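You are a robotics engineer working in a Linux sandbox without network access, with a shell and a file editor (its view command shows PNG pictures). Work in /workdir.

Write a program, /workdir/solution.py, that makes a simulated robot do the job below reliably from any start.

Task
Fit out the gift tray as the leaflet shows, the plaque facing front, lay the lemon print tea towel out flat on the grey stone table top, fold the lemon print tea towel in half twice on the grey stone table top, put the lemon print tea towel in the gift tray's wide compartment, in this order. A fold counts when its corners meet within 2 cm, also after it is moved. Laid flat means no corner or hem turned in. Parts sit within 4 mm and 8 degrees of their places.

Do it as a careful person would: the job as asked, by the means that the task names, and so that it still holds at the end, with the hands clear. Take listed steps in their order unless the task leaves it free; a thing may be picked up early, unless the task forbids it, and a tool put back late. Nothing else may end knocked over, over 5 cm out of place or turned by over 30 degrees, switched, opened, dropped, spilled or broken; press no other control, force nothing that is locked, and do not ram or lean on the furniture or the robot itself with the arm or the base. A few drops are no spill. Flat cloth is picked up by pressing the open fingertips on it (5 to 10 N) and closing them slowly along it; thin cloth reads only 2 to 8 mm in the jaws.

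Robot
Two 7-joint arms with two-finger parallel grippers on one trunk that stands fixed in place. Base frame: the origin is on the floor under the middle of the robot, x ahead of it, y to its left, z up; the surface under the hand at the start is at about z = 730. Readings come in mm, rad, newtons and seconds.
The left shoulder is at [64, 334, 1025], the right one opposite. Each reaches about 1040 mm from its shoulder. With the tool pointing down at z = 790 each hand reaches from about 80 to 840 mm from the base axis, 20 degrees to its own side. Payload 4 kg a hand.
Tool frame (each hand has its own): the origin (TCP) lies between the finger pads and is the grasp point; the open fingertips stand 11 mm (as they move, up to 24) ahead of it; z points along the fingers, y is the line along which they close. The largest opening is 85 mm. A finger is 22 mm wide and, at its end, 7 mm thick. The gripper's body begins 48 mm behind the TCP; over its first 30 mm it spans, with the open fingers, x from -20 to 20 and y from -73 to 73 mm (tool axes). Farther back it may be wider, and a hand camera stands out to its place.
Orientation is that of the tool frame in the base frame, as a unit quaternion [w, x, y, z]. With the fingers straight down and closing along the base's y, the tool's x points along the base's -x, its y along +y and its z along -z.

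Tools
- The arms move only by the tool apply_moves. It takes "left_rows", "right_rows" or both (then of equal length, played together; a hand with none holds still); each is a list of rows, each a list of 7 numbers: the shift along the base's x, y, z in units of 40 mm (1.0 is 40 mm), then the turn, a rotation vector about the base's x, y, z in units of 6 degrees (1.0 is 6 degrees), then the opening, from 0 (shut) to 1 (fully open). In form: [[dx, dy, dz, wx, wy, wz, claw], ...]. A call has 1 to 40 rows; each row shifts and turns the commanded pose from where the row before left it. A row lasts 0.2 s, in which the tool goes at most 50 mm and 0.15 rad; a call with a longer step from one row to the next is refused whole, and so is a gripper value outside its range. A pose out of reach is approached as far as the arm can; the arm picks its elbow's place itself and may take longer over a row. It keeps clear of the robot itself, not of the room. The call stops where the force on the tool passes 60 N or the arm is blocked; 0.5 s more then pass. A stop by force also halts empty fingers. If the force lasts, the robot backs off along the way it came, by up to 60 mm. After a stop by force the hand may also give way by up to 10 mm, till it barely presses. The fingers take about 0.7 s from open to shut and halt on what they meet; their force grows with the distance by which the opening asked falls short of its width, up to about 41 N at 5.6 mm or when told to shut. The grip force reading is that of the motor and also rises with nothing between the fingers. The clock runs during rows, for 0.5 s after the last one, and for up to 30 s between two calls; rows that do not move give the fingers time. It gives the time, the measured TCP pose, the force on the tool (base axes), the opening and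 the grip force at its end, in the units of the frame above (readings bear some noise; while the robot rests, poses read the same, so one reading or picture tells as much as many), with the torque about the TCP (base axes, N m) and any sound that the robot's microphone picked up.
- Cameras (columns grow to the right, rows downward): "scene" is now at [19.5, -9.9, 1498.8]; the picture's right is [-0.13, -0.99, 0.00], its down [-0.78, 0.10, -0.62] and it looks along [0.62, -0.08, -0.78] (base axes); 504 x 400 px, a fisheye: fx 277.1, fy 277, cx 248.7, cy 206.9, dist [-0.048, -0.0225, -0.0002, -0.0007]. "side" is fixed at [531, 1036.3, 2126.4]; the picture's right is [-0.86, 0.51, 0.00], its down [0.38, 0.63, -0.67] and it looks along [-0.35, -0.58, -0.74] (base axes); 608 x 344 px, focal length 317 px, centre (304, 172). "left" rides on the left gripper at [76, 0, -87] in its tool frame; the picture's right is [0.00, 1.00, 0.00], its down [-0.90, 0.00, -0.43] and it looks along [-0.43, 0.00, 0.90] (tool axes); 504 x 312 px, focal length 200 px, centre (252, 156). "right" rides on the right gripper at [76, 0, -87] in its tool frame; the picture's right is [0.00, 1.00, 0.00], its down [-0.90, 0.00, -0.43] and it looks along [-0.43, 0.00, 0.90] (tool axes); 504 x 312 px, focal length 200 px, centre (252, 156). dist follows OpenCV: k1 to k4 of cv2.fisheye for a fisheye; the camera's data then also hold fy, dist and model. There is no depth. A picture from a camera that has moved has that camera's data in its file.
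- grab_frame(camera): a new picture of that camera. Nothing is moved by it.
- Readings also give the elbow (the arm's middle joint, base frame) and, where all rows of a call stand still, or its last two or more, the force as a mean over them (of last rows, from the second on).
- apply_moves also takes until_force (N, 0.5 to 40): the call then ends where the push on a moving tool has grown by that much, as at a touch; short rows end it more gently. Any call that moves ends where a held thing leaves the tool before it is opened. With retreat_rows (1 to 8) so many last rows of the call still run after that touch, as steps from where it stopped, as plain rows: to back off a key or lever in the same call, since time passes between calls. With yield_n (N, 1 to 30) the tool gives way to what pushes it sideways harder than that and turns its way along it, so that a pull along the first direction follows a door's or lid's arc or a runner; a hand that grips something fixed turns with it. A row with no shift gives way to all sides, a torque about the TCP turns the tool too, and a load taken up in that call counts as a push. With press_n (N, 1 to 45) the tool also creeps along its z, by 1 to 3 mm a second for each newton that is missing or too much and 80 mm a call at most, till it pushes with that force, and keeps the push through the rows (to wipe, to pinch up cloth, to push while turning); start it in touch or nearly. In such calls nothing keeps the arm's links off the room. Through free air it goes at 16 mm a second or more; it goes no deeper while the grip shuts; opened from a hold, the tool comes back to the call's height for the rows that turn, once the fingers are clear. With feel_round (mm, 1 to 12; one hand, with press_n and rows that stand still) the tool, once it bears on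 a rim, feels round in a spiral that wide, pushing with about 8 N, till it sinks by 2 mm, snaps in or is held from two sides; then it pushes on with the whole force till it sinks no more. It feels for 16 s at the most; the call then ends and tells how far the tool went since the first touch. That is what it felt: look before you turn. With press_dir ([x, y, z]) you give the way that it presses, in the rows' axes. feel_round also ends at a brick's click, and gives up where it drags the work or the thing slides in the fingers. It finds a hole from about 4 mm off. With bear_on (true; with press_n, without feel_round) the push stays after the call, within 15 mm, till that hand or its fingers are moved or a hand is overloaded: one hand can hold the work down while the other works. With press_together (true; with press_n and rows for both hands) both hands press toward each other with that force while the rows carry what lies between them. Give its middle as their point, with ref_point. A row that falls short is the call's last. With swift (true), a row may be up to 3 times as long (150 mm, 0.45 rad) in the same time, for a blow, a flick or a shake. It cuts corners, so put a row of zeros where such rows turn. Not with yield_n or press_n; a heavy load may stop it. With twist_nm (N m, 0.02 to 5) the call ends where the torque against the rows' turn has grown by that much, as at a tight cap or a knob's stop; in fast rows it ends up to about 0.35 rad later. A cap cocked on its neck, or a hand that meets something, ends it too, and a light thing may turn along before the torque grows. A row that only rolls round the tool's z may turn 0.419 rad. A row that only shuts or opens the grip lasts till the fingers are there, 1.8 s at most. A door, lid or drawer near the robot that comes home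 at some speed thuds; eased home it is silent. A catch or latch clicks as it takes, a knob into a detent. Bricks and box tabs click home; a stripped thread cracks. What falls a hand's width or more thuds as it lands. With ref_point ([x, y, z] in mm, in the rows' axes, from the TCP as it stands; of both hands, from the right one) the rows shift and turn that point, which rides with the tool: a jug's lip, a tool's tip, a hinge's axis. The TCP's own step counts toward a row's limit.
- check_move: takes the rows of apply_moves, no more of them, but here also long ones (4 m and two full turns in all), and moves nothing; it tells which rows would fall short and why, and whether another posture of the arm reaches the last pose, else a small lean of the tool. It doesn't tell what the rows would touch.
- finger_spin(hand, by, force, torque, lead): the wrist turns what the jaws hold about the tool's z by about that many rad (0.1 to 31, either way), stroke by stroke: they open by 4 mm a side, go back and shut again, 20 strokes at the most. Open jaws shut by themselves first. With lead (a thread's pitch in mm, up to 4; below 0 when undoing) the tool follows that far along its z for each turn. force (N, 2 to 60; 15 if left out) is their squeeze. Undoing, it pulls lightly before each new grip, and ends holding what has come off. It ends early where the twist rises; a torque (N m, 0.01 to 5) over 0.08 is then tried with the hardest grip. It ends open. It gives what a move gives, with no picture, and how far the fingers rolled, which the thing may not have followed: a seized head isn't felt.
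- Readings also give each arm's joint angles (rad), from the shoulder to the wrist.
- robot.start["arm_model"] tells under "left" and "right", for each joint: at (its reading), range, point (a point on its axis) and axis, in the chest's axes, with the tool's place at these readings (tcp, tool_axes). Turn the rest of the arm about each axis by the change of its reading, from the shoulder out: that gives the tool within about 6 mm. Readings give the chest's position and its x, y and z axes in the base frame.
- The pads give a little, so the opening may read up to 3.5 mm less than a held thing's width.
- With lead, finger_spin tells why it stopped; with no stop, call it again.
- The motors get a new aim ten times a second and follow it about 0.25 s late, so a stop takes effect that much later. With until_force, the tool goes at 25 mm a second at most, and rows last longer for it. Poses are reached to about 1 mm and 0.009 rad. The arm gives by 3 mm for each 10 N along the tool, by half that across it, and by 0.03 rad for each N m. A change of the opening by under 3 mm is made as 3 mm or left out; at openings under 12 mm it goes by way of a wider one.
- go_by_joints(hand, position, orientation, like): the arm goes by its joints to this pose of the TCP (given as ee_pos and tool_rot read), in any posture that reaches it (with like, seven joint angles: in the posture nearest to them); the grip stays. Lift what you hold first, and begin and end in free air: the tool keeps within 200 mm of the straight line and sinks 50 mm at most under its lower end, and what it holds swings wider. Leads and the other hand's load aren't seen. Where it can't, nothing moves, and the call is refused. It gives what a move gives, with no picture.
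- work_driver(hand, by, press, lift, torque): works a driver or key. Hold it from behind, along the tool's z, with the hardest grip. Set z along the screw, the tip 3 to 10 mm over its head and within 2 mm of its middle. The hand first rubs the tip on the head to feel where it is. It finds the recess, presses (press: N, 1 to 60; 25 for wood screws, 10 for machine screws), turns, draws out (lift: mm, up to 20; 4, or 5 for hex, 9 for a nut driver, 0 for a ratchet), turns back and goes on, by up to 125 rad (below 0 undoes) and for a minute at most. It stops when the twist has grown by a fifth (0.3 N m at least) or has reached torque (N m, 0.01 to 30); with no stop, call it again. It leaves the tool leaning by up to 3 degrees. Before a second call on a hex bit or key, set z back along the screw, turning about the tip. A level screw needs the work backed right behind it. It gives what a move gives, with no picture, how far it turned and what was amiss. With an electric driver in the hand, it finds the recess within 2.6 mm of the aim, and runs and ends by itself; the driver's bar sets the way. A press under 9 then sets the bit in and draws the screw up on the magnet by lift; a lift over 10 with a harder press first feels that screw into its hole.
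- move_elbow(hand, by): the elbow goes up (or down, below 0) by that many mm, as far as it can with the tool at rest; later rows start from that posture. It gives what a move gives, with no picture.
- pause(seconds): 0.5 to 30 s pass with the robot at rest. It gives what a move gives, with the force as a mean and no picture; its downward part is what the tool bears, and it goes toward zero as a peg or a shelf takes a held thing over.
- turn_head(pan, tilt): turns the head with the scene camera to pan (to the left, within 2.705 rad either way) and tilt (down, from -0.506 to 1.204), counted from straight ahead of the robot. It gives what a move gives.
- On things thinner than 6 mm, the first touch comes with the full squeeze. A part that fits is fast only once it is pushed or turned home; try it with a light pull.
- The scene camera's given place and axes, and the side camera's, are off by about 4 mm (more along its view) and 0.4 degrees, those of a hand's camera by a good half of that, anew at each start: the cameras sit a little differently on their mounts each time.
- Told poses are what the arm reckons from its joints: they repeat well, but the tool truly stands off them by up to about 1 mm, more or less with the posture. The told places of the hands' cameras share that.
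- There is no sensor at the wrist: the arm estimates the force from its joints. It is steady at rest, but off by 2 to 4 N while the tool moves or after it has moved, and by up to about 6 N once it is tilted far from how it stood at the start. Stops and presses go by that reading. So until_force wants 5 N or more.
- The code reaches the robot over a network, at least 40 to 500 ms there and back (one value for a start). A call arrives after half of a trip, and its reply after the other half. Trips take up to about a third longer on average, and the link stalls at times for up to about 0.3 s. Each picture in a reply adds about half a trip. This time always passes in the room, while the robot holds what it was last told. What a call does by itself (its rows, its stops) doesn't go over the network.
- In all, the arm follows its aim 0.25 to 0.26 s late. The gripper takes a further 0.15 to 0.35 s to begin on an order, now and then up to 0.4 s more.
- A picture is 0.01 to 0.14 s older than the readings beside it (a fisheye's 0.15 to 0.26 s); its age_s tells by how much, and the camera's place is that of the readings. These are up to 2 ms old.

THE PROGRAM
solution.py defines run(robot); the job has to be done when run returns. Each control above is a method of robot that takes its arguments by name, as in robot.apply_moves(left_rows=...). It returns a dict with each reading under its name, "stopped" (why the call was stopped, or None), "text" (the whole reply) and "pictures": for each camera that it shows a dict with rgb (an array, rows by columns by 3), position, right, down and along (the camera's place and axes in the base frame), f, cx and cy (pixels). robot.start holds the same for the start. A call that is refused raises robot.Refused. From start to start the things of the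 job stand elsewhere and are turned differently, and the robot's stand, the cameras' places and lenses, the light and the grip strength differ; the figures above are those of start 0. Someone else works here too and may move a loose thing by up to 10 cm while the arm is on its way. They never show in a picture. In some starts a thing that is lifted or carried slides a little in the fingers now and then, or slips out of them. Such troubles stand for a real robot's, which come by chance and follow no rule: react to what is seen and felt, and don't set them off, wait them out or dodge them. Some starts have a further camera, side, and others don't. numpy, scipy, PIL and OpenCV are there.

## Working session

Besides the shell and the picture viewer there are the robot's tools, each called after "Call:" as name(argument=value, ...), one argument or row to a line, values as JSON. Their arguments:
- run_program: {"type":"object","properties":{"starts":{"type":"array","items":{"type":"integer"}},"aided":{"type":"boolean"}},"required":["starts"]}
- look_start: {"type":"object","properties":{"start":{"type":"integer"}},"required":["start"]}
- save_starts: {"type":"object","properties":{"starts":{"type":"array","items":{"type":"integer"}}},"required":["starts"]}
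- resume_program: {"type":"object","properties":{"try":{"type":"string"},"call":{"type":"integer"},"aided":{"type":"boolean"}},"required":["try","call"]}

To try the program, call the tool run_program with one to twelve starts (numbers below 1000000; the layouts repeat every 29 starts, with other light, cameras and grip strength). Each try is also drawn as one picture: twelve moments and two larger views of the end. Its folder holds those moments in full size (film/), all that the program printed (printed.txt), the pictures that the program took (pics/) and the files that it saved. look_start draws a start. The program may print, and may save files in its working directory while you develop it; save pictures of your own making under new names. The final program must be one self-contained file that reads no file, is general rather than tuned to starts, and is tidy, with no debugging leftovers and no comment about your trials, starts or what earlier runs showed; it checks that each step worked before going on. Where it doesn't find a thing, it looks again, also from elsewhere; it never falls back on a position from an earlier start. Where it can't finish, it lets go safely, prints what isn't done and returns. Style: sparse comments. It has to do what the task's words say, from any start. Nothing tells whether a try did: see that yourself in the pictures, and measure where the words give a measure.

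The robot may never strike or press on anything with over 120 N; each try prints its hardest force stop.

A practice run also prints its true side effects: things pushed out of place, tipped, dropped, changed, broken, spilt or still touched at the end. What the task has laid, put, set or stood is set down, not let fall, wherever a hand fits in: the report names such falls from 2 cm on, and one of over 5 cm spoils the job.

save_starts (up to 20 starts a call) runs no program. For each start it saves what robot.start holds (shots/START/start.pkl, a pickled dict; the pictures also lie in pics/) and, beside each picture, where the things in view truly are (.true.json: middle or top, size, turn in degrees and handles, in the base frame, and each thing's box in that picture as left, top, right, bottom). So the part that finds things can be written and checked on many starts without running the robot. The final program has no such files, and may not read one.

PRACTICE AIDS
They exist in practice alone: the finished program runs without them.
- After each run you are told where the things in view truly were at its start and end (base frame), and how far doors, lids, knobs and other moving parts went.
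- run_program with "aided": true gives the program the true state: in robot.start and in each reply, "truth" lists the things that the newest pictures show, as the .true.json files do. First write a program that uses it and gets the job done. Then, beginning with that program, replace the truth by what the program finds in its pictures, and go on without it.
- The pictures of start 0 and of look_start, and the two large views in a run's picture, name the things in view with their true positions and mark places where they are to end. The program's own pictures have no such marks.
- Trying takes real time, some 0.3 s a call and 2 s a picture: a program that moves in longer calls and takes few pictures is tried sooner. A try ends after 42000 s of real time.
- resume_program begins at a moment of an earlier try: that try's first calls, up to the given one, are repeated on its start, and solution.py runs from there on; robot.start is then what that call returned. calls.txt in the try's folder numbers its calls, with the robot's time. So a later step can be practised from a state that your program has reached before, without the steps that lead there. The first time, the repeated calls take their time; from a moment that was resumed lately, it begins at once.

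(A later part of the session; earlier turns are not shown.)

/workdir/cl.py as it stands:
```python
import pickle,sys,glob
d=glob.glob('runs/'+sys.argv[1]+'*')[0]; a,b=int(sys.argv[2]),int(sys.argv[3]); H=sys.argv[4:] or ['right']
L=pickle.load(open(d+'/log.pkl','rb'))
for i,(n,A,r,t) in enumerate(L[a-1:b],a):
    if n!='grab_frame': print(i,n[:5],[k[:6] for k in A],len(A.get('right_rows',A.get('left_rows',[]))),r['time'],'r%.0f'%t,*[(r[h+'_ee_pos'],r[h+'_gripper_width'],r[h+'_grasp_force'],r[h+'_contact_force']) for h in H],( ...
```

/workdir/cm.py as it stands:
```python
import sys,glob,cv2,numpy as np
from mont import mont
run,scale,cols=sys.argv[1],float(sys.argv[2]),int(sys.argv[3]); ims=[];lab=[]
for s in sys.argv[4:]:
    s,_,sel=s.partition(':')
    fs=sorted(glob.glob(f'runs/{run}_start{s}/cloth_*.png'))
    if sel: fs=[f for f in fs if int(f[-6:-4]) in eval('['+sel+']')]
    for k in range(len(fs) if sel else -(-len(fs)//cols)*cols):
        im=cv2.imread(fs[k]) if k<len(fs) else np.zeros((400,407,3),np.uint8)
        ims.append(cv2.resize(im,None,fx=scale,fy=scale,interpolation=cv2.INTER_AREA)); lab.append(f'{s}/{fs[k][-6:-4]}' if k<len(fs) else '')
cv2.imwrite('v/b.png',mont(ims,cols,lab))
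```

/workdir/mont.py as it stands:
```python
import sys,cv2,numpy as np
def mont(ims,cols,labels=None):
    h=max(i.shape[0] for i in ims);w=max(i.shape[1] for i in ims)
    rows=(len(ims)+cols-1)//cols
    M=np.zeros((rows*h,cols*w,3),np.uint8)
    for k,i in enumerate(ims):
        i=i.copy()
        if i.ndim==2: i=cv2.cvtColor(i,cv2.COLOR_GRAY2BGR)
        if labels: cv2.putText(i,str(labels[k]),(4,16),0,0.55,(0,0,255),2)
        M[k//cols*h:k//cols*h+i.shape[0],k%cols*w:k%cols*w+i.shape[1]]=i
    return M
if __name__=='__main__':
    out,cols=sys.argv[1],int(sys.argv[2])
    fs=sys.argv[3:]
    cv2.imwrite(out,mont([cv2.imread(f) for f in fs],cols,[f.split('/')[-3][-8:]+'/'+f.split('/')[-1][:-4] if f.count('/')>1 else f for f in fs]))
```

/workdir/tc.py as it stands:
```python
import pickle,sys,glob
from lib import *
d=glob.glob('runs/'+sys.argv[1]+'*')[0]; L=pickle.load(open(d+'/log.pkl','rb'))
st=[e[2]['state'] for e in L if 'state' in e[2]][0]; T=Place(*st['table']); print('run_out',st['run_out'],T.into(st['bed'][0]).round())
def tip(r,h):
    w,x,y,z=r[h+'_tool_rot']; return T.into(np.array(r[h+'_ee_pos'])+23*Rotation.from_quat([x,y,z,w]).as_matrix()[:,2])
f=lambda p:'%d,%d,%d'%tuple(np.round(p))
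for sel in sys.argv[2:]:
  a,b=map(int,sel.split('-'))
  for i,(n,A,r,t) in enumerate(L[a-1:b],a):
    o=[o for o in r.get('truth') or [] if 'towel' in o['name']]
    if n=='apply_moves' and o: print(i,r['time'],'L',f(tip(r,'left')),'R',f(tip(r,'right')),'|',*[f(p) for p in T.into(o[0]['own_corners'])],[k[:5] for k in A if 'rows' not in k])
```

View /workdir/v/a.png

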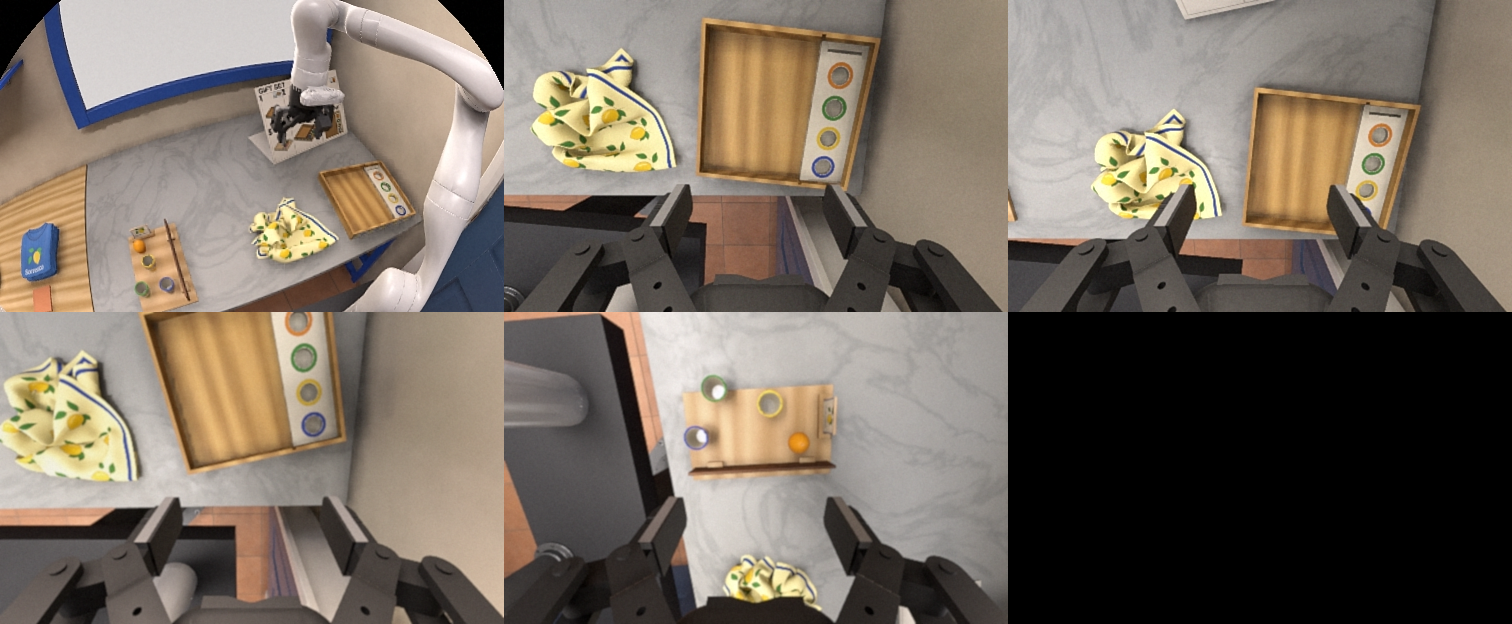

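```bash
cd /workdir && for s in 116 117 120 123 125 126; do echo == $s; sed '1,/^TOWEL/d' runs/034_start$s/out.txt | sed 's/\[\[.*\]\]//; s/ 8[45]\.[0-9] 8[45]\.[0-9]//' | cut -c1-130 | tr -s ' ' | tr '\n' '|' | sed 's/|S/\nS/g'; echo; done; python cm.py 034 0.42 9 116 120 125 126
```

```text
== 116
 slid board seen [-1.2, 2.3, 0.5] 435 -21 F 3 
S1r a=0.33 n=0 c=220 t=488 r=936 0.32| lay flap 0 cost 12.1 span 221 yaw -90 swing 97| pinch right 7.3/22 left 4.8/38| stretched [3.1, 3.1] 283 
S2r a=0.53 n=1 c=241 t=562 r=1356 0.52| lay flap 0 cost 8.2 span 321 yaw -90 swing 58| pinch right 3.1/16 left 2.8/15
S3r a=0.69 n=1 c=260 t=627 r=1644 0.69| lay flap 0 cost 7.8 span 366 yaw -180 swing 87| pinch right 3.9/8 left 3.6/38| stretched [3.1, 3.6] 390 taut
S4r a=0.66 n=3 c=277 t=689 r=1985 0.67| lay flap 55 cost -4.2 span 200 yaw -90 swing 3| pinch right 3.1/38 left 2.8/6| stretched [2.8, 2.5] 283 | ! 289 ['left hand out of reach, approached as far as the arm can: row 2 (row 2: joint 4 at its end (1 is at the shoulder); short
S5r a=0.85 n=4 [302, 374, 304, 396] [4, 3, 4, 6] hem=1.00 c=295 t=753 r=2303 0.86| lay flap 54 cost -4.3 span 280 yaw -90 swing 5| pinch right 2.8/17 left 3.6/12
S6r a=0.87 n=4 [290, 364, 309, 412] [6, 4, 3, 6] hem=1.00 c=311 t=815 r=2623 0.87| lay flap 53 cost -4.3 span 281 yaw 90 swing 3| pinch right 2.8/12 left 2.8/14
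S7r a=0.84 n=4 [307, 383, 303, 371] [1, 4, 4, 7] hem=0.97 c=327 t=874 r=2864 0.85| lay flap 54 cost -4.3 span 284 yaw -90 swing -2| pinch right 2.8/6 left 2.8/12| ! 338 ['left hand out of reach, approached as far as the arm can: row 2 (row 2: joint 4 at its end (1 is at the shoulder); short
S8r a=0.85 n=4 [309, 373, 310, 381] [4, 4, 2, 4] hem=1.00 c=344 t=933 r=3066 0.85| lay flap 54 cost -4.3 span 284 yaw -90 swing 1| pinch right 9.5/36 left 3.9/38| ! 350 ['stopped in row 3 (right hand): the held thing left the tool; the commanded pose is now the measured one']| put_down Slipped: a thing slips out of the fingers
S9r a=0.31 n=1 c=360 t=977 r=3272 0.31| lay flap 0 cost 7.6 span 220 yaw -90 swing 40| pinch right 2.5/10 left 2.8/12| stretched [2.8, 2.5] 283 
S10r a=0.41 n=3 c=380 t=1042 r=3618 0.41| loosen| pinch right 2.8/10
S11r a=0.42 n=0 c=393 t=1082 r=3807 0.41
SPREAD False 608 [57, 398, 88, 390]|
== 117
 slid board seen [0.6, -8.6, 0.6] 417 -17 F 3 
S1r a=0.34 n=1 c=220 t=378 r=775 0.34| lay flap 0 cost 11.4 span 210 yaw 90 swing -8| ! 223 ['left hand out of reach, approached as far as the arm can: row 16 (row 16: the arm would meet the other arm; short by 30.| ! 224 ['left hand out of reach, approached as far as the arm can: row 1 (row 1: the arm would meet the other arm; short by 21.0 | ! 226 ['left hand out of reach, approached as far as the arm can: row 2 (row 2: the arm would meet the other arm; short by 40.0 | ! 229 ['left hand out of reach, approached as far as the arm can: row 2 (row 2: the arm would meet the other arm; short by 13.0 | put_down Trouble: the left hand does not get to [ 397. -204. 781.]
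S2r a=0.34 n=1 c=236 t=409 r=831 0.34| lay flap 0 cost 11.4 span 214 yaw 90 swing -8| pinch right 2.9/6 left 11.2/33| stretched [11.2, 2.9] 283 | ! 250 ['left hand out of reach, approached as far as the arm can: row 6 (row 6: the arm would meet the other arm; short by 40.0 | ! 251 ['left hand out of reach, approached as far as the arm can: row 1 (row 1: the arm would meet the other arm; short by 31.0 | ! 252 ['left hand out of reach, approached as far as the arm can: row 2 (row 2: the arm would meet the other arm; short by 42.0 | ! 253 ['left hand out of reach, approached as far as the arm can: row 1 (row 1: the arm would meet the other arm; short by 32.0 | ! 254 ['left hand out of reach, approached as far as the arm can: row 2 (row 2: the arm would meet the other arm; short by 42.0 | ! 255 ['left hand out of reach, approached as far as the arm can: row 1 (row 1: the arm would meet the other arm; short by 32.0 
SPREAD False 91 [238, 202, 145, 257]|
== 120
 slid board seen [-4.6, -0.8, 0.6] 447 -1 F 5 
S1r a=0.35 n=1 c=194 t=417 r=859 0.33| lay flap 0 cost 11.2 span 132 yaw 90 swing -88| ! 200 ['stopped in row 8 (right hand): the held thing left the tool; the commanded pose is now the measured one']| put_down Slipped: a thing slips out of the fingers
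S2r a=0.35 n=2 c=205 t=452 r=995 0.33| lay flap 61 cost 0.4 span 222 yaw 90 swing -82| pinch right 2.8/11 left 10.5/36| stretched [2.8, 2.8] 283 
S3r a=0.53 n=3 c=227 t=519 r=1393 0.54| lay flap 56 cost -4.2 span 277 yaw -90 swing -21| pinch right 2.8/13 left 2.8/10| stretched [2.8, 2.8] 283 | ! 240 ['left hand out of reach, approached as far as the arm can: row 2 (row 2: joint 4 at its end (1 is at the shoulder); short
S4r a=0.88 n=4 [300, 396, 305, 396] [1, 3, 9, 3] hem=1.00 c=246 t=574 r=1643 0.89| lay flap 55 cost -4.3 span 278 yaw 90 swing 2| pinch right 2.8/6 left 2.8/7
S5r a=0.83 n=4 [310, 373, 307, 369] [3, 3, 6, 3] hem=1.00 c=264 t=632 r=1887 0.83| lay flap 54 cost -4.3 span 345 yaw -180 swing 0| pinch right 2.8/8 left 3.8/39| stretched [3.8, 2.8] 353 taut
S6r a=0.67 n=4 [254, 371, 258, 360] [6, 4, 9, 7] hem=1.00 c=282 t=691 r=2229 0.69| lay flap 55 cost -4.2 span 340 yaw 0 swing -1| pinch right 2.8/7 left 6.3/20| stretched [3.8, 2.8] 358 taut
S7r a=0.72 n=4 [235, 337, 274, 450] [4, 3, -1, 5] hem=1.00 c=299 t=749 r=2555 0.73| loosen| pinch left 3.8/13| ! 305 ['left hand out of reach, approached as far as the arm can: row 22 (row 22: the arm would meet the other arm; short by 7.0| put_down Trouble: the arms do not get through with the towel: out of reach
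S8r a=0.16 n=0 c=313 t=792 r=2776 0.17| loosen| pinch right 11.5/38
S9r a=0.29 n=2 c=328 t=828 r=2906 0.29| lay flap 0 cost 7.6 span 225 yaw 90 swing -95| ! 334 ['stopped in row 9 (left hand): the held thing left the tool; the commanded pose is now the measured one']| put_down Slipped: a thing slips out of the fingers
S10r a=0.32 n=2 c=339 t=861 r=2993 0.31| lay flap 0 cost 7.5 span 223 yaw 90 swing -96| pinch right 2.4/14 left 2.4/38| stretched [2.4, 2.4] 283 
S11r a=0.52 n=1 c=357 t=920 r=3357 0.54
SPREAD False 511 [336, 86, 386, 297]|
== 123
 slid board seen [1.1, 0.8, -0.2] 443 -9 F 5 
S1r a=0.32 n=0 c=204 t=474 r=948 0.28| lay flap 0 cost 11.9 span 187 yaw -90 swing 104| pinch right 0.0/26 left 5.2/18| pinch right 0.0/30| put_down Trouble: the fingers get no hold on the towel
S2r a=0.32 n=0 c=223 t=531 r=1281 0.3| lay flap 0 cost 13.8 span 172 yaw -90 swing 38| pinch right 4.0/9 left 8.8/35| stretched [3.6, 3.2] 283 
S3r a=0.46 n=2 c=240 t=598 r=1661 0.47| lay flap 56 cost -4.2 span 316 yaw 90 swing 7| pinch right 2.9/13 left 2.9/8| ! 254 ['right hand out of reach, approached as far as the arm can: row 2 (row 2: the arm would meet the other arm; short by 12.0| ! 255 ['right hand out of reach, approached as far as the arm can: row 1 (row 1: the arm would meet the other arm; short by 20.0| ! 257 ['right hand out of reach, approached as far as the arm can: row 1 (row 1: the arm would meet the other arm; short by 4.0 | ! 258 ['right hand out of reach, approached as far as the arm can: row 1 (row 1: the arm would meet the other arm; short by 32.0| ! 259 ['right hand out of reach, approached as far as the arm can: row 1 (row 1: the arm would meet the other arm; short by 4.0 | ! 260 ['right hand out of reach, approached as far as the arm can: row 1 (row 1: the arm would meet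 the other arm; short by 32.0
SPREAD False 190 [359, 214, 335, 157]|
== 125
 slid board seen [4.7, 2.7, 0.6] 428 -8 F 3 
S1r a=0.35 n=1 c=241 t=485 r=962 0.36| lay flap 0 cost 11.1 span 221 yaw -90 swing -8| pinch right 3.6/6 left 3.6/8| stretched [2.9, 2.9] 283 
S2r a=0.71 n=1 c=261 t=547 r=1274 0.72| lay flap 103 cost 4.0 span 256 yaw -90 swing 71| pinch right 3.1/5 left 2.9/9| stretched [2.9, 2.9] 283 
S3r a=0.53 n=3 c=283 t=613 r=1555 0.54| lay flap 54 cost -2.6 span 315 yaw -90 swing 4| pinch right 3.9/8 left 3.1/5
S4r a=0.54 n=1 c=303 t=674 r=1817 0.54| loosen| pinch right 3.1/5
S5r a=0.31 n=1 c=318 t=714 r=1974 0.31| lay flap 0 cost 9.2 span 313 yaw -90 swing 79| pinch right 3.6/28 left 2.9/8
S6r a=0.64 n=3 c=334 t=772 r=2339 0.63| lay flap 54 cost -4.1 span 379 yaw -180 swing 98| pinch right 2.9/7 left 3.9/7| stretched [2.9, 2.9] 413 
S7r a=0.76 n=4 [239, 449, 234, 438] [13, 4, 3, 3] hem=1.00 c=352 t=830 r=2618 0.78| lay flap 55 cost -4.3 span 203 yaw 90 swing -2| pinch right 6.0/13 left 3.1/5| stretched [2.9, 3.9] 219 taut
S8r a=0.65 n=4 [225, 402, 202, 409] [3, 3, 4, 5] hem=1.00 c=368 t=882 r=2871 0.67| lay flap 56 cost -4.2 span 200 yaw -90 swing -3| pinch right 3.6/5 left 3.6/29| stretched [2.3, 2.9] 283 
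S9r a=0.87 n=4 [300, 395, 310, 397] [9, 1, 2, 1] hem=1.00 c=385 t=943 r=3115 0.88| lay flap 53 cost -4.3 span 362 yaw -180 swing 9| pinch right 2.9/8 left 2.9/10| stretched [2.9, 2.9] 413 
S10r a=0.77 n=4 [450, 237, 424, 266] [1, 1, 5, 1] hem=1.00 c=402 t=1001 r=3407 0.78
SPREAD False 528 [264, 450, 237, 427]|
== 126
 slid board seen [-7.4, 1.0, 0.8] 423 -6 F 3 
S1r a=0.29 n=0 c=239 t=539 r=1108 0.29| lay flap 0 cost 13.6 span 213 yaw 90 swing -73| pinch right 3.1/6 left 7.2/8| stretched [2.9, 2.9] 283 
S2r a=0.64 n=3 c=259 t=602 r=1480 0.66| lay flap 55 cost -4.2 span 276 yaw -90 swing -17| pinch right 4.0/5 left 3.6/4| stretched [3.1, 3.1] 283 | ! 273 ['left hand out of reach, approached as far as the arm can: row 2 (row 2: joint 4 at its end (1 is at the shoulder); short
S3r a=0.82 n=4 [307, 371, 303, 376] [4, 5, 6, 1] hem=1.00 c=281 t=676 r=1718 0.83| lay flap 54 cost -4.3 span 278 yaw 90 swing 1| pinch right 2.9/8 left 3.6/5| stretched [2.9, 2.9] 283 
S4r a=0.88 n=4 [312, 397, 304, 393] [3, 2, 5, 5] hem=1.00 c=298 t=734 r=2022 0.88| lay flap 54 cost -4.3 span 283 yaw -90 swing 3| pinch right 2.9/6 left 2.9/7
S5r a=0.83 n=4 [308, 372, 304, 376] [4, 3, 4, 3] hem=1.00 c=314 t=794 r=2316 0.84| lay flap 54 cost -4.3 span 345 yaw -180 swing -1| pinch right 4.0/20 left 2.9/7| stretched [2.9, 3.1] 355 taut
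S6r a=0.66 n=3 c=332 t=854 r=2621 0.67| lay flap 54 cost -4.3 span 342 yaw 0 swing -6| pinch right 3.6/7 left 2.9/21| stretched [2.4, 2.9] 413 
S7r a=0.75 n=4 [235, 443, 231, 453] [2, 4, 6, 3] hem=1.00 c=349 t=914 r=2886 0.76| loosen| pinch right 3.1/3
S8r a=0.36 n=1 c=364 t=957 r=3043 0.36| lay flap 0 cost 9.5 span 381 yaw 0 swing 7| pinch right 12.0/20 left 3.6/21| stretched [3.1, 4.3] 413 
S9r a=0.50 n=2 c=380 t=1008 r=3284 0.5| lay flap 55 cost -4.3 span 381 yaw -180 swing 29| pinch right 3.1/4 left 3.1/21| stretched [3.1, 2.9] 413 
S10r a=0.63 n=4 [364, 306, 502, 79] [-13, 2, 3, 5] hem=0.78 c=395 t=1062 r=3539 0.64
SPREAD False 532 [304, 458, 81, 438]|
```

View /workdir/v/b.png

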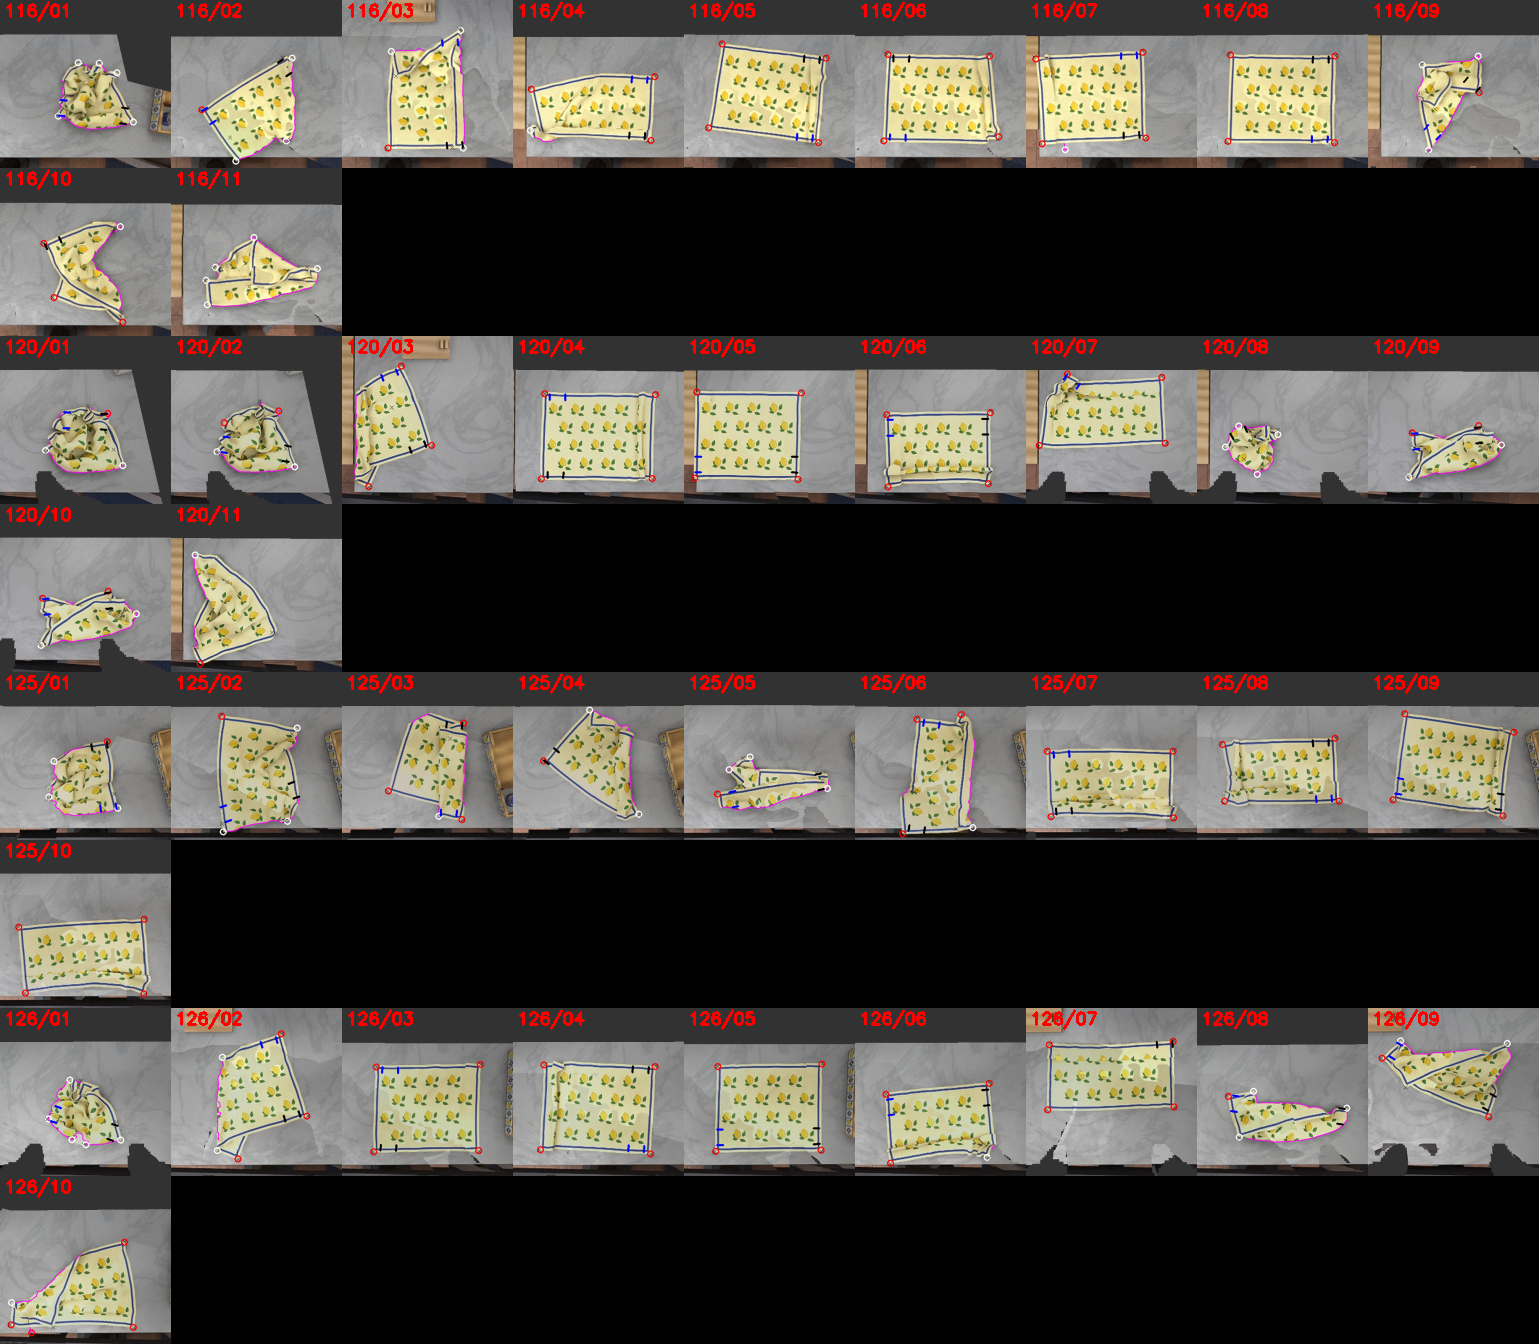

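```bash
cd /workdir && sed -i 's/; print(.run_out.*$//' tc.py && python cl.py 034_start126 284 312 left right | cut -c1-210; python tc.py 034_start126 288-296 304-312; python cm.py 034 1 3 126:3,4,5
```

```text
284 apply ['left_r'] 12 684.8 r5 ([531.9, 76.1, 781.2], 50.4, 0.1, [-0.8, 0.5, -1.3]) ([254.8, 75.5, 779.9], 50.4, 0.1, [-1.4, 0.6, -0.8]) 
285 apply ['right_', 'until_'] 1 687.1 r8 ([531.9, 76.0, 781.3], 50.4, 0.1, [-0.7, 0.4, -1.3]) ([255.1, 75.4, 752.6], 50.4, 0.4, [-1.1, 1.1, 0.9]) in row 1 (right hand): the force on the tool changed
286 apply ['left_r', 'until_'] 1 689.5 r14 ([532.6, 75.4, 752.7], 50.4, 0.3, [-0.4, 0.5, 0.6]) ([255.0, 75.4, 752.8], 50.4, 0.5, [-1.1, 1.1, 0.1]) in row 1 (left hand): the force on the tool changed 
287 apply ['right_', 'left_r', 'press_', 'press_'] 15 700.8 r86 ([533.2, 76.0, 755.9], 3.6, 5.3, [0.1, -1.3, 8.0]) ([255.4, 76.7, 755.9], 2.9, 7.5, [-0.5, 0.6, 6.9]) 
288 apply ['left_r', 'right_'] 12 704.8 r26 ([528.7, 79.2, 1173.9], 2.9, 4.1, [-0.2, 0.1, -0.5]) ([254.3, 73.8, 1175.6], 2.9, 7.0, [-0.3, 1.5, -0.8]) 
289 apply ['left_r', 'right_', 'until_'] 1 705.9 r7 ([531.4, 79.4, 1173.3], 2.9, 4.2, [-0.4, 0.3, -0.3]) ([251.8, 74.2, 1175.0], 2.9, 8.0, [-0.7, 1.2, -0.9]) 
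290 apply ['left_r', 'right_'] 40 715.5 r64 ([541.4, -87.3, 1004.5], 2.9, 4.1, [-0.1, 0.7, 0.3]) ([263.6, -100.5, 1007.5], 2.9, 7.2, [-0.5, 0.7, -0.2]) 
291 apply ['left_r', 'right_'] 19 720.2 r35 ([538.8, 191.6, 757.1], 3.6, 4.9, [-2.8, -5.0, 12.3]) ([256.0, 185.1, 757.0], 2.9, 6.9, [1.7, -1.7, 8.9]) 
292 apply ['left_r', 'right_', 'press_', 'press_'] 8 723.4 r25 ([536.3, 219.5, 754.2], 50.4, 0.5, [-0.8, -1.8, 2.2]) ([254.9, 208.9, 753.7], 49.9, 0.3, [0.5, 1.0, 1.4]) 
293 apply ['left_r', 'right_'] 4 725.1 r9 ([535.8, 219.9, 843.6], 50.4, 0.0, [-1.4, -1.5, -1.7]) ([255.0, 208.8, 843.6], 49.9, 0.0, [-0.6, 1.1, -0.1]) 
294 apply ['left_r'] 8 727.6 r5 ([477.2, 353.2, 1052.6], 85.2, 0.0, [1.7, -1.7, -0.3]) ([254.9, 209.0, 843.3], 49.9, 0.0, [-0.3, 1.0, -0.2]) 
295 apply ['right_'] 9 730.8 r6 ([477.4, 352.4, 1052.0], 85.2, 0.0, [1.8, -1.7, -0.9]) ([356.1, 9.1, 1066.0], 85.2, 0.0, [-1.4, 0.6, -0.2]) 
297 apply ['right_'] 5 733.5 r3 ([477.4, 352.4, 1051.9], 85.2, 0.0, [1.4, -1.7, -1.0]) ([245.0, 37.5, 1066.0], 85.2, 0.1, [-0.4, 0.3, -0.3]) 
299 apply ['right_'] 13 738.0 r8 ([477.4, 352.4, 1052.0], 85.2, 0.0, [0.5, -2.1, -1.1]) ([538.4, -86.8, 780.6], 50.4, 0.1, [-0.3, 1.0, 0.8]) 
300 apply ['left_r'] 17 742.4 r8 ([255.0, -79.8, 780.0], 49.9, 0.0, [2.1, -0.3, -1.3]) ([537.9, -86.9, 780.7], 50.4, 0.0, [-0.5, 0.8, -0.9]) 
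301 apply ['right_', 'until_'] 1 744.8 r7 ([254.9, -79.6, 779.9], 49.9, 0.0, [2.4, -0.5, -1.2]) ([538.6, -86.7, 752.8], 50.4, 0.6, [-0.4, 1.3, 1.2]) in row 1 (right hand): the force on the tool changed
302 apply ['left_r', 'until_'] 1 747.2 r13 ([254.9, -80.2, 752.9], 50.4, 0.5, [0.9, 0.4, -0.7]) ([538.7, -86.7, 752.9], 50.4, 0.2, [-0.5, 1.2, 0.7]) in row 1 (left hand): the force on the tool changed 
303 apply ['right_', 'left_r', 'press_', 'press_'] 15 756.3 r67 ([256.2, -79.0, 755.9], 2.9, 7.1, [0.5, 0.4, 7.2]) ([540.6, -85.0, 755.8], 2.9, 6.4, [0.2, 2.1, 7.1]) 
304 apply ['left_r', 'right_'] 12 760.3 r30 ([255.6, -78.6, 1174.5], 2.9, 6.6, [0.5, -0.8, -1.7]) ([534.4, -90.3, 1172.7], 2.9, 5.7, [-1.2, 0.6, -0.7]) 
305 apply ['left_r', 'right_'] 40 770.0 r65 ([256.9, 157.7, 1045.6], 2.9, 7.1, [-0.4, -0.3, -1.2]) ([532.6, 156.9, 1041.8], 2.9, 6.3, [0.0, 0.9, -0.2]) 
306 apply ['left_r', 'right_'] 21 775.1 r39 ([266.8, -172.9, 757.1], 2.9, 6.9, [1.5, 3.2, 7.8]) ([548.3, -162.5, 756.9], 2.9, 6.4, [-0.5, 5.0, 12.4]) 
307 apply ['left_r', 'right_', 'press_', 'press_'] 8 777.9 r24 ([266.2, -197.2, 753.6], 51.1, 0.2, [2.4, 2.0, 2.9]) ([546.9, -191.3, 754.1], 50.4, 0.3, [0.4, 3.1, 2.4]) 
308 apply ['left_r', 'right_'] 4 780.3 r8 ([265.8, -197.8, 841.0], 50.4, 0.1, [2.1, 0.8, -1.0]) ([546.0, -192.1, 842.8], 50.4, 0.0, [-1.3, 1.8, -0.8]) 
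309 apply ['right_'] 8 782.8 r3 ([265.8, -197.9, 841.1], 50.4, 0.0, [1.7, 1.2, -1.4]) ([494.8, -328.5, 1052.2], 85.2, 0.1, [1.2, 1.8, -0.1]) 
310 apply ['left_r'] 18 787.4 r9 ([477.7, 352.5, 1050.3], 85.2, 0.0, [0.5, 0.5, -1.1]) ([495.2, -328.2, 1051.9], 85.2, 0.1, [-0.3, 1.2, 0.2]) 
311 apply ['right_'] 12 791.2 r6 ([477.6, 352.1, 1050.3], 85.2, 0.0, [0.3, 1.5, -0.5]) ([355.2, 8.7, 1065.4], 85.2, 0.1, [-0.2, 0.3, 0.7]) 
288 704.8 L 336,125,421 R 59,128,423 | 361,116,38 348,135,388 42,144,386 48,120,38 []
289 705.9 L 338,125,420 R 57,129,422 | 360,122,38 350,135,388 40,144,385 48,129,38 ['until']
290 715.5 L 344,-44,252 R 64,-47,255 | 372,-215,1 352,-29,222 47,-34,217 57,-227,3 []
291 720.2 L 347,238,4 R 64,239,4 | 373,-107,1 356,268,12 47,277,6 60,-109,3 []
292 723.4 L 345,266,1 R 63,263,1 | 351,-96,1 358,302,9 51,324,2 36,-78,3 ['press', 'press']
293 725.1 L 344,266,91 R 63,263,91 | 351,-96,1 357,301,11 52,321,1 36,-78,3 []
294 727.6 L 290,401,300 R 63,263,90 | 351,-96,1 357,301,11 52,321,1 36,-78,3 []
295 730.8 L 290,400,299 R 165,60,314 | 351,-96,1 357,301,11 52,321,1 36,-78,3 []
304 760.3 L 57,-25,422 R 337,-43,420 | 354,-52,382 335,-37,44 31,-21,39 41,-38,383 []
305 770.0 L 64,212,293 R 344,208,290 | 362,189,260 349,330,11 44,350,4 49,205,253 []
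306 775.1 L 65,-119,4 R 347,-116,4 | 363,-153,1 346,220,11 41,226,4 48,-157,3 []
307 777.9 L 64,-144,1 R 345,-145,1 | 360,-206,1 349,169,11 43,180,4 48,-204,3 ['press', 'press']
308 780.3 L 63,-144,88 R 344,-146,90 | 360,-204,1 350,168,11 44,180,4 47,-202,2 []
309 782.8 L 63,-144,88 R 289,-281,299 | 360,-204,1 350,168,11 44,180,4 47,-202,2 []
310 787.4 L 290,400,297 R 289,-281,299 | 360,-204,1 350,168,11 44,180,4 47,-202,2 []
311 791.2 L 290,400,297 R 164,60,313 | 360,-204,1 350,168,11 44,180,4 47,-202,2 []
```

View /workdir/v/b.png

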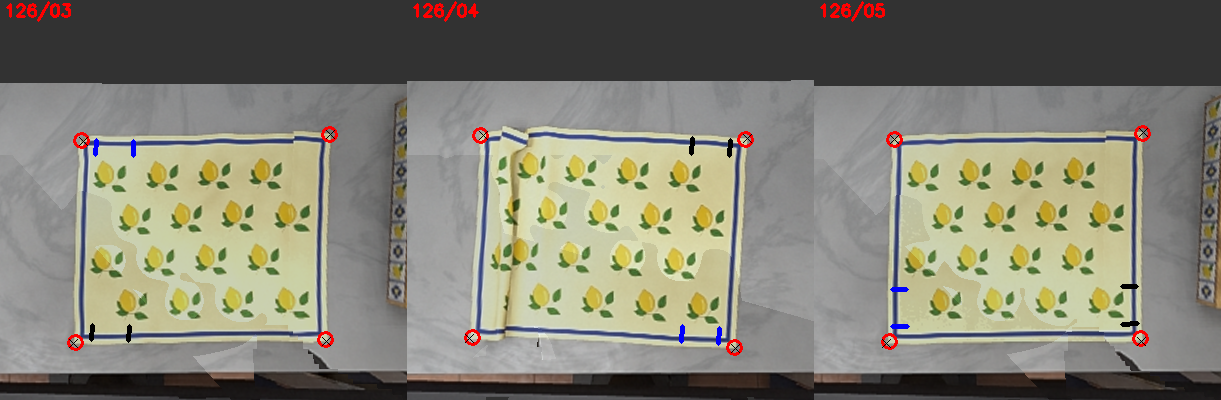

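```bash
cd /workdir && ls sim old keep; python -c "import mujoco" 2>&1 | tail -1; which gcc g++ cc; python -c "import numba" 2>&1 | tail -1; sed -n '/^class Hold/,/^class Cloth/p' old/t_cloth.py; sed -n '/def holds\|def hold/,/^$/p' old/t_cloth.py;  sed -n '/def lay_anew/,/^$/p;/def let_go/,/^$/p;/def plans/,/^$/p' old/u_towel.py; grep -h SPREAD runs/02[123]*/out.txt | tr '\n' ' '
```

```text
keep:
012_start0
012_start1
012_start10
012_start11
012_start12
012_start17
012_start19
012_start22
012_start27
012_start3
012_start4
012_start7

old:
solution_012.py
t_cloth.py
t_cloth_v2.py
u_towel.py
u_towel_v2.py
u_towel_v3.py
v_fold.py
v_fold_v3.py

sim:
MUJOCO_LOG.TXT
a1.py
a2.py
a3.py
a4.py
a5.py
b1.py
b2.py
b3.py
b4.py
b5.py
b6.py
e1.py
e2.py
e3.py
e4.py
h.py
own.py
sp.py
vi.py
x.py
ModuleNotFoundError: No module named 'numba'
    def let_go(self, hands, opening=PINCH, slides=None, rise=90.0):
        """Opens at the table and lifts clear; with slides, it strokes the pinched ridges out as it opens."""
        even = [h for h in hands if slides and abs(self.aim[h][1][2, 1]) < 0.05]
        if even:
            rows = {h: [(self.aim[h][0] + slid * slides[h] * self.aim[h][1][:, 1], self.aim[h][1], t * opening / JAW)
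                        for t, slid in zip((0, 0, 0, 0.33, 0.67, 1, 1, 1), (0, 0, 0, 0, 0.2, 0.5, 0.8, 1))] for h in even}
            self.play(rows, press_n=4, press_dir=DOWN)
        if len(even) < len(hands):
            self.grip([h for h in hands if h not in even], opening, rows=2)
        self.move({h: [(self.aim[h][0] + z * UP, None) for z in (15, rise)] for h in hands}, step=25)

    def plans(self, cloth):
        """The ways to hang the towel from a long hem and lay it down anew, the best first."""
        found = []
        for side in cloth.sides():
            line = unit(side.last.tip - side.first.tip) @ self.bed.R[:, 1]
            if abs(line) < 0.6 or side.length < SHORT + 40:
                continue
            sense = int(np.sign(line))
            ends = [(side.last, side.last.back), (side.first, side.first.onward)][::sense]
            options = [self.holds(h, cloth, *end) for h, end in zip(HANDS, ends)]
            if all(options):
                holds = {h: option[0] for h, option in zip(HANDS, options)}
                cost = sum(hold.cost for hold in holds.values()) / 4 - 6 * side.corners - min(side.length, LONG) / 30
                cost += sum(max(cloth.blunt(nook), 3) for nook, _ in ends if nook.true) / 3
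                if self.apart({h: holds[h].pose for h in HANDS}) > 30:
                    found.append((cost, holds, sense))
        return sorted(found, key=lambda plan: plan[0])

    def lay_anew(self, holds, sense):
        if not self.take("right", holds["right"]):
            return
        if not self.take("left", holds["left"]):
            nook = holds["left"].nook
            holds["left"] = self.take_seen("left", nook.tip + 50 * nook.inward, lambda cloth: cloth.nook_near(nook))
        self.shake_out(holds, sense)

SPREAD True 307 SPREAD False 355 SPREAD False 215 SPREAD True 266 SPREAD False 272 SPREAD False 290 SPREAD True 127 SPREAD False 273 SPREAD False 344 SPREAD True 205 SPREAD False 255 SPREAD False 262 SPREAD False 400 SPREAD False 392 SPREAD False 394 SPREAD False 228 SPREAD False 409 SPREAD False 288 SPREAD False 201 SPREAD False 260 SPREAD False 339 SPREAD False 330 SPREAD False 306 SPREAD False 362 which: no gcc in (/usr/local/sbin:/usr/local/bin:/usr/sbin:/usr/bin:/sbin:/bin)
which: no g++ in (/usr/local/sbin:/usr/local/bin:/usr/sbin:/usr/bin:/sbin:/bin)
which: no cc in (/usr/local/sbin:/usr/local/bin:/usr/sbin:/usr/bin:/sbin:/bin)
```

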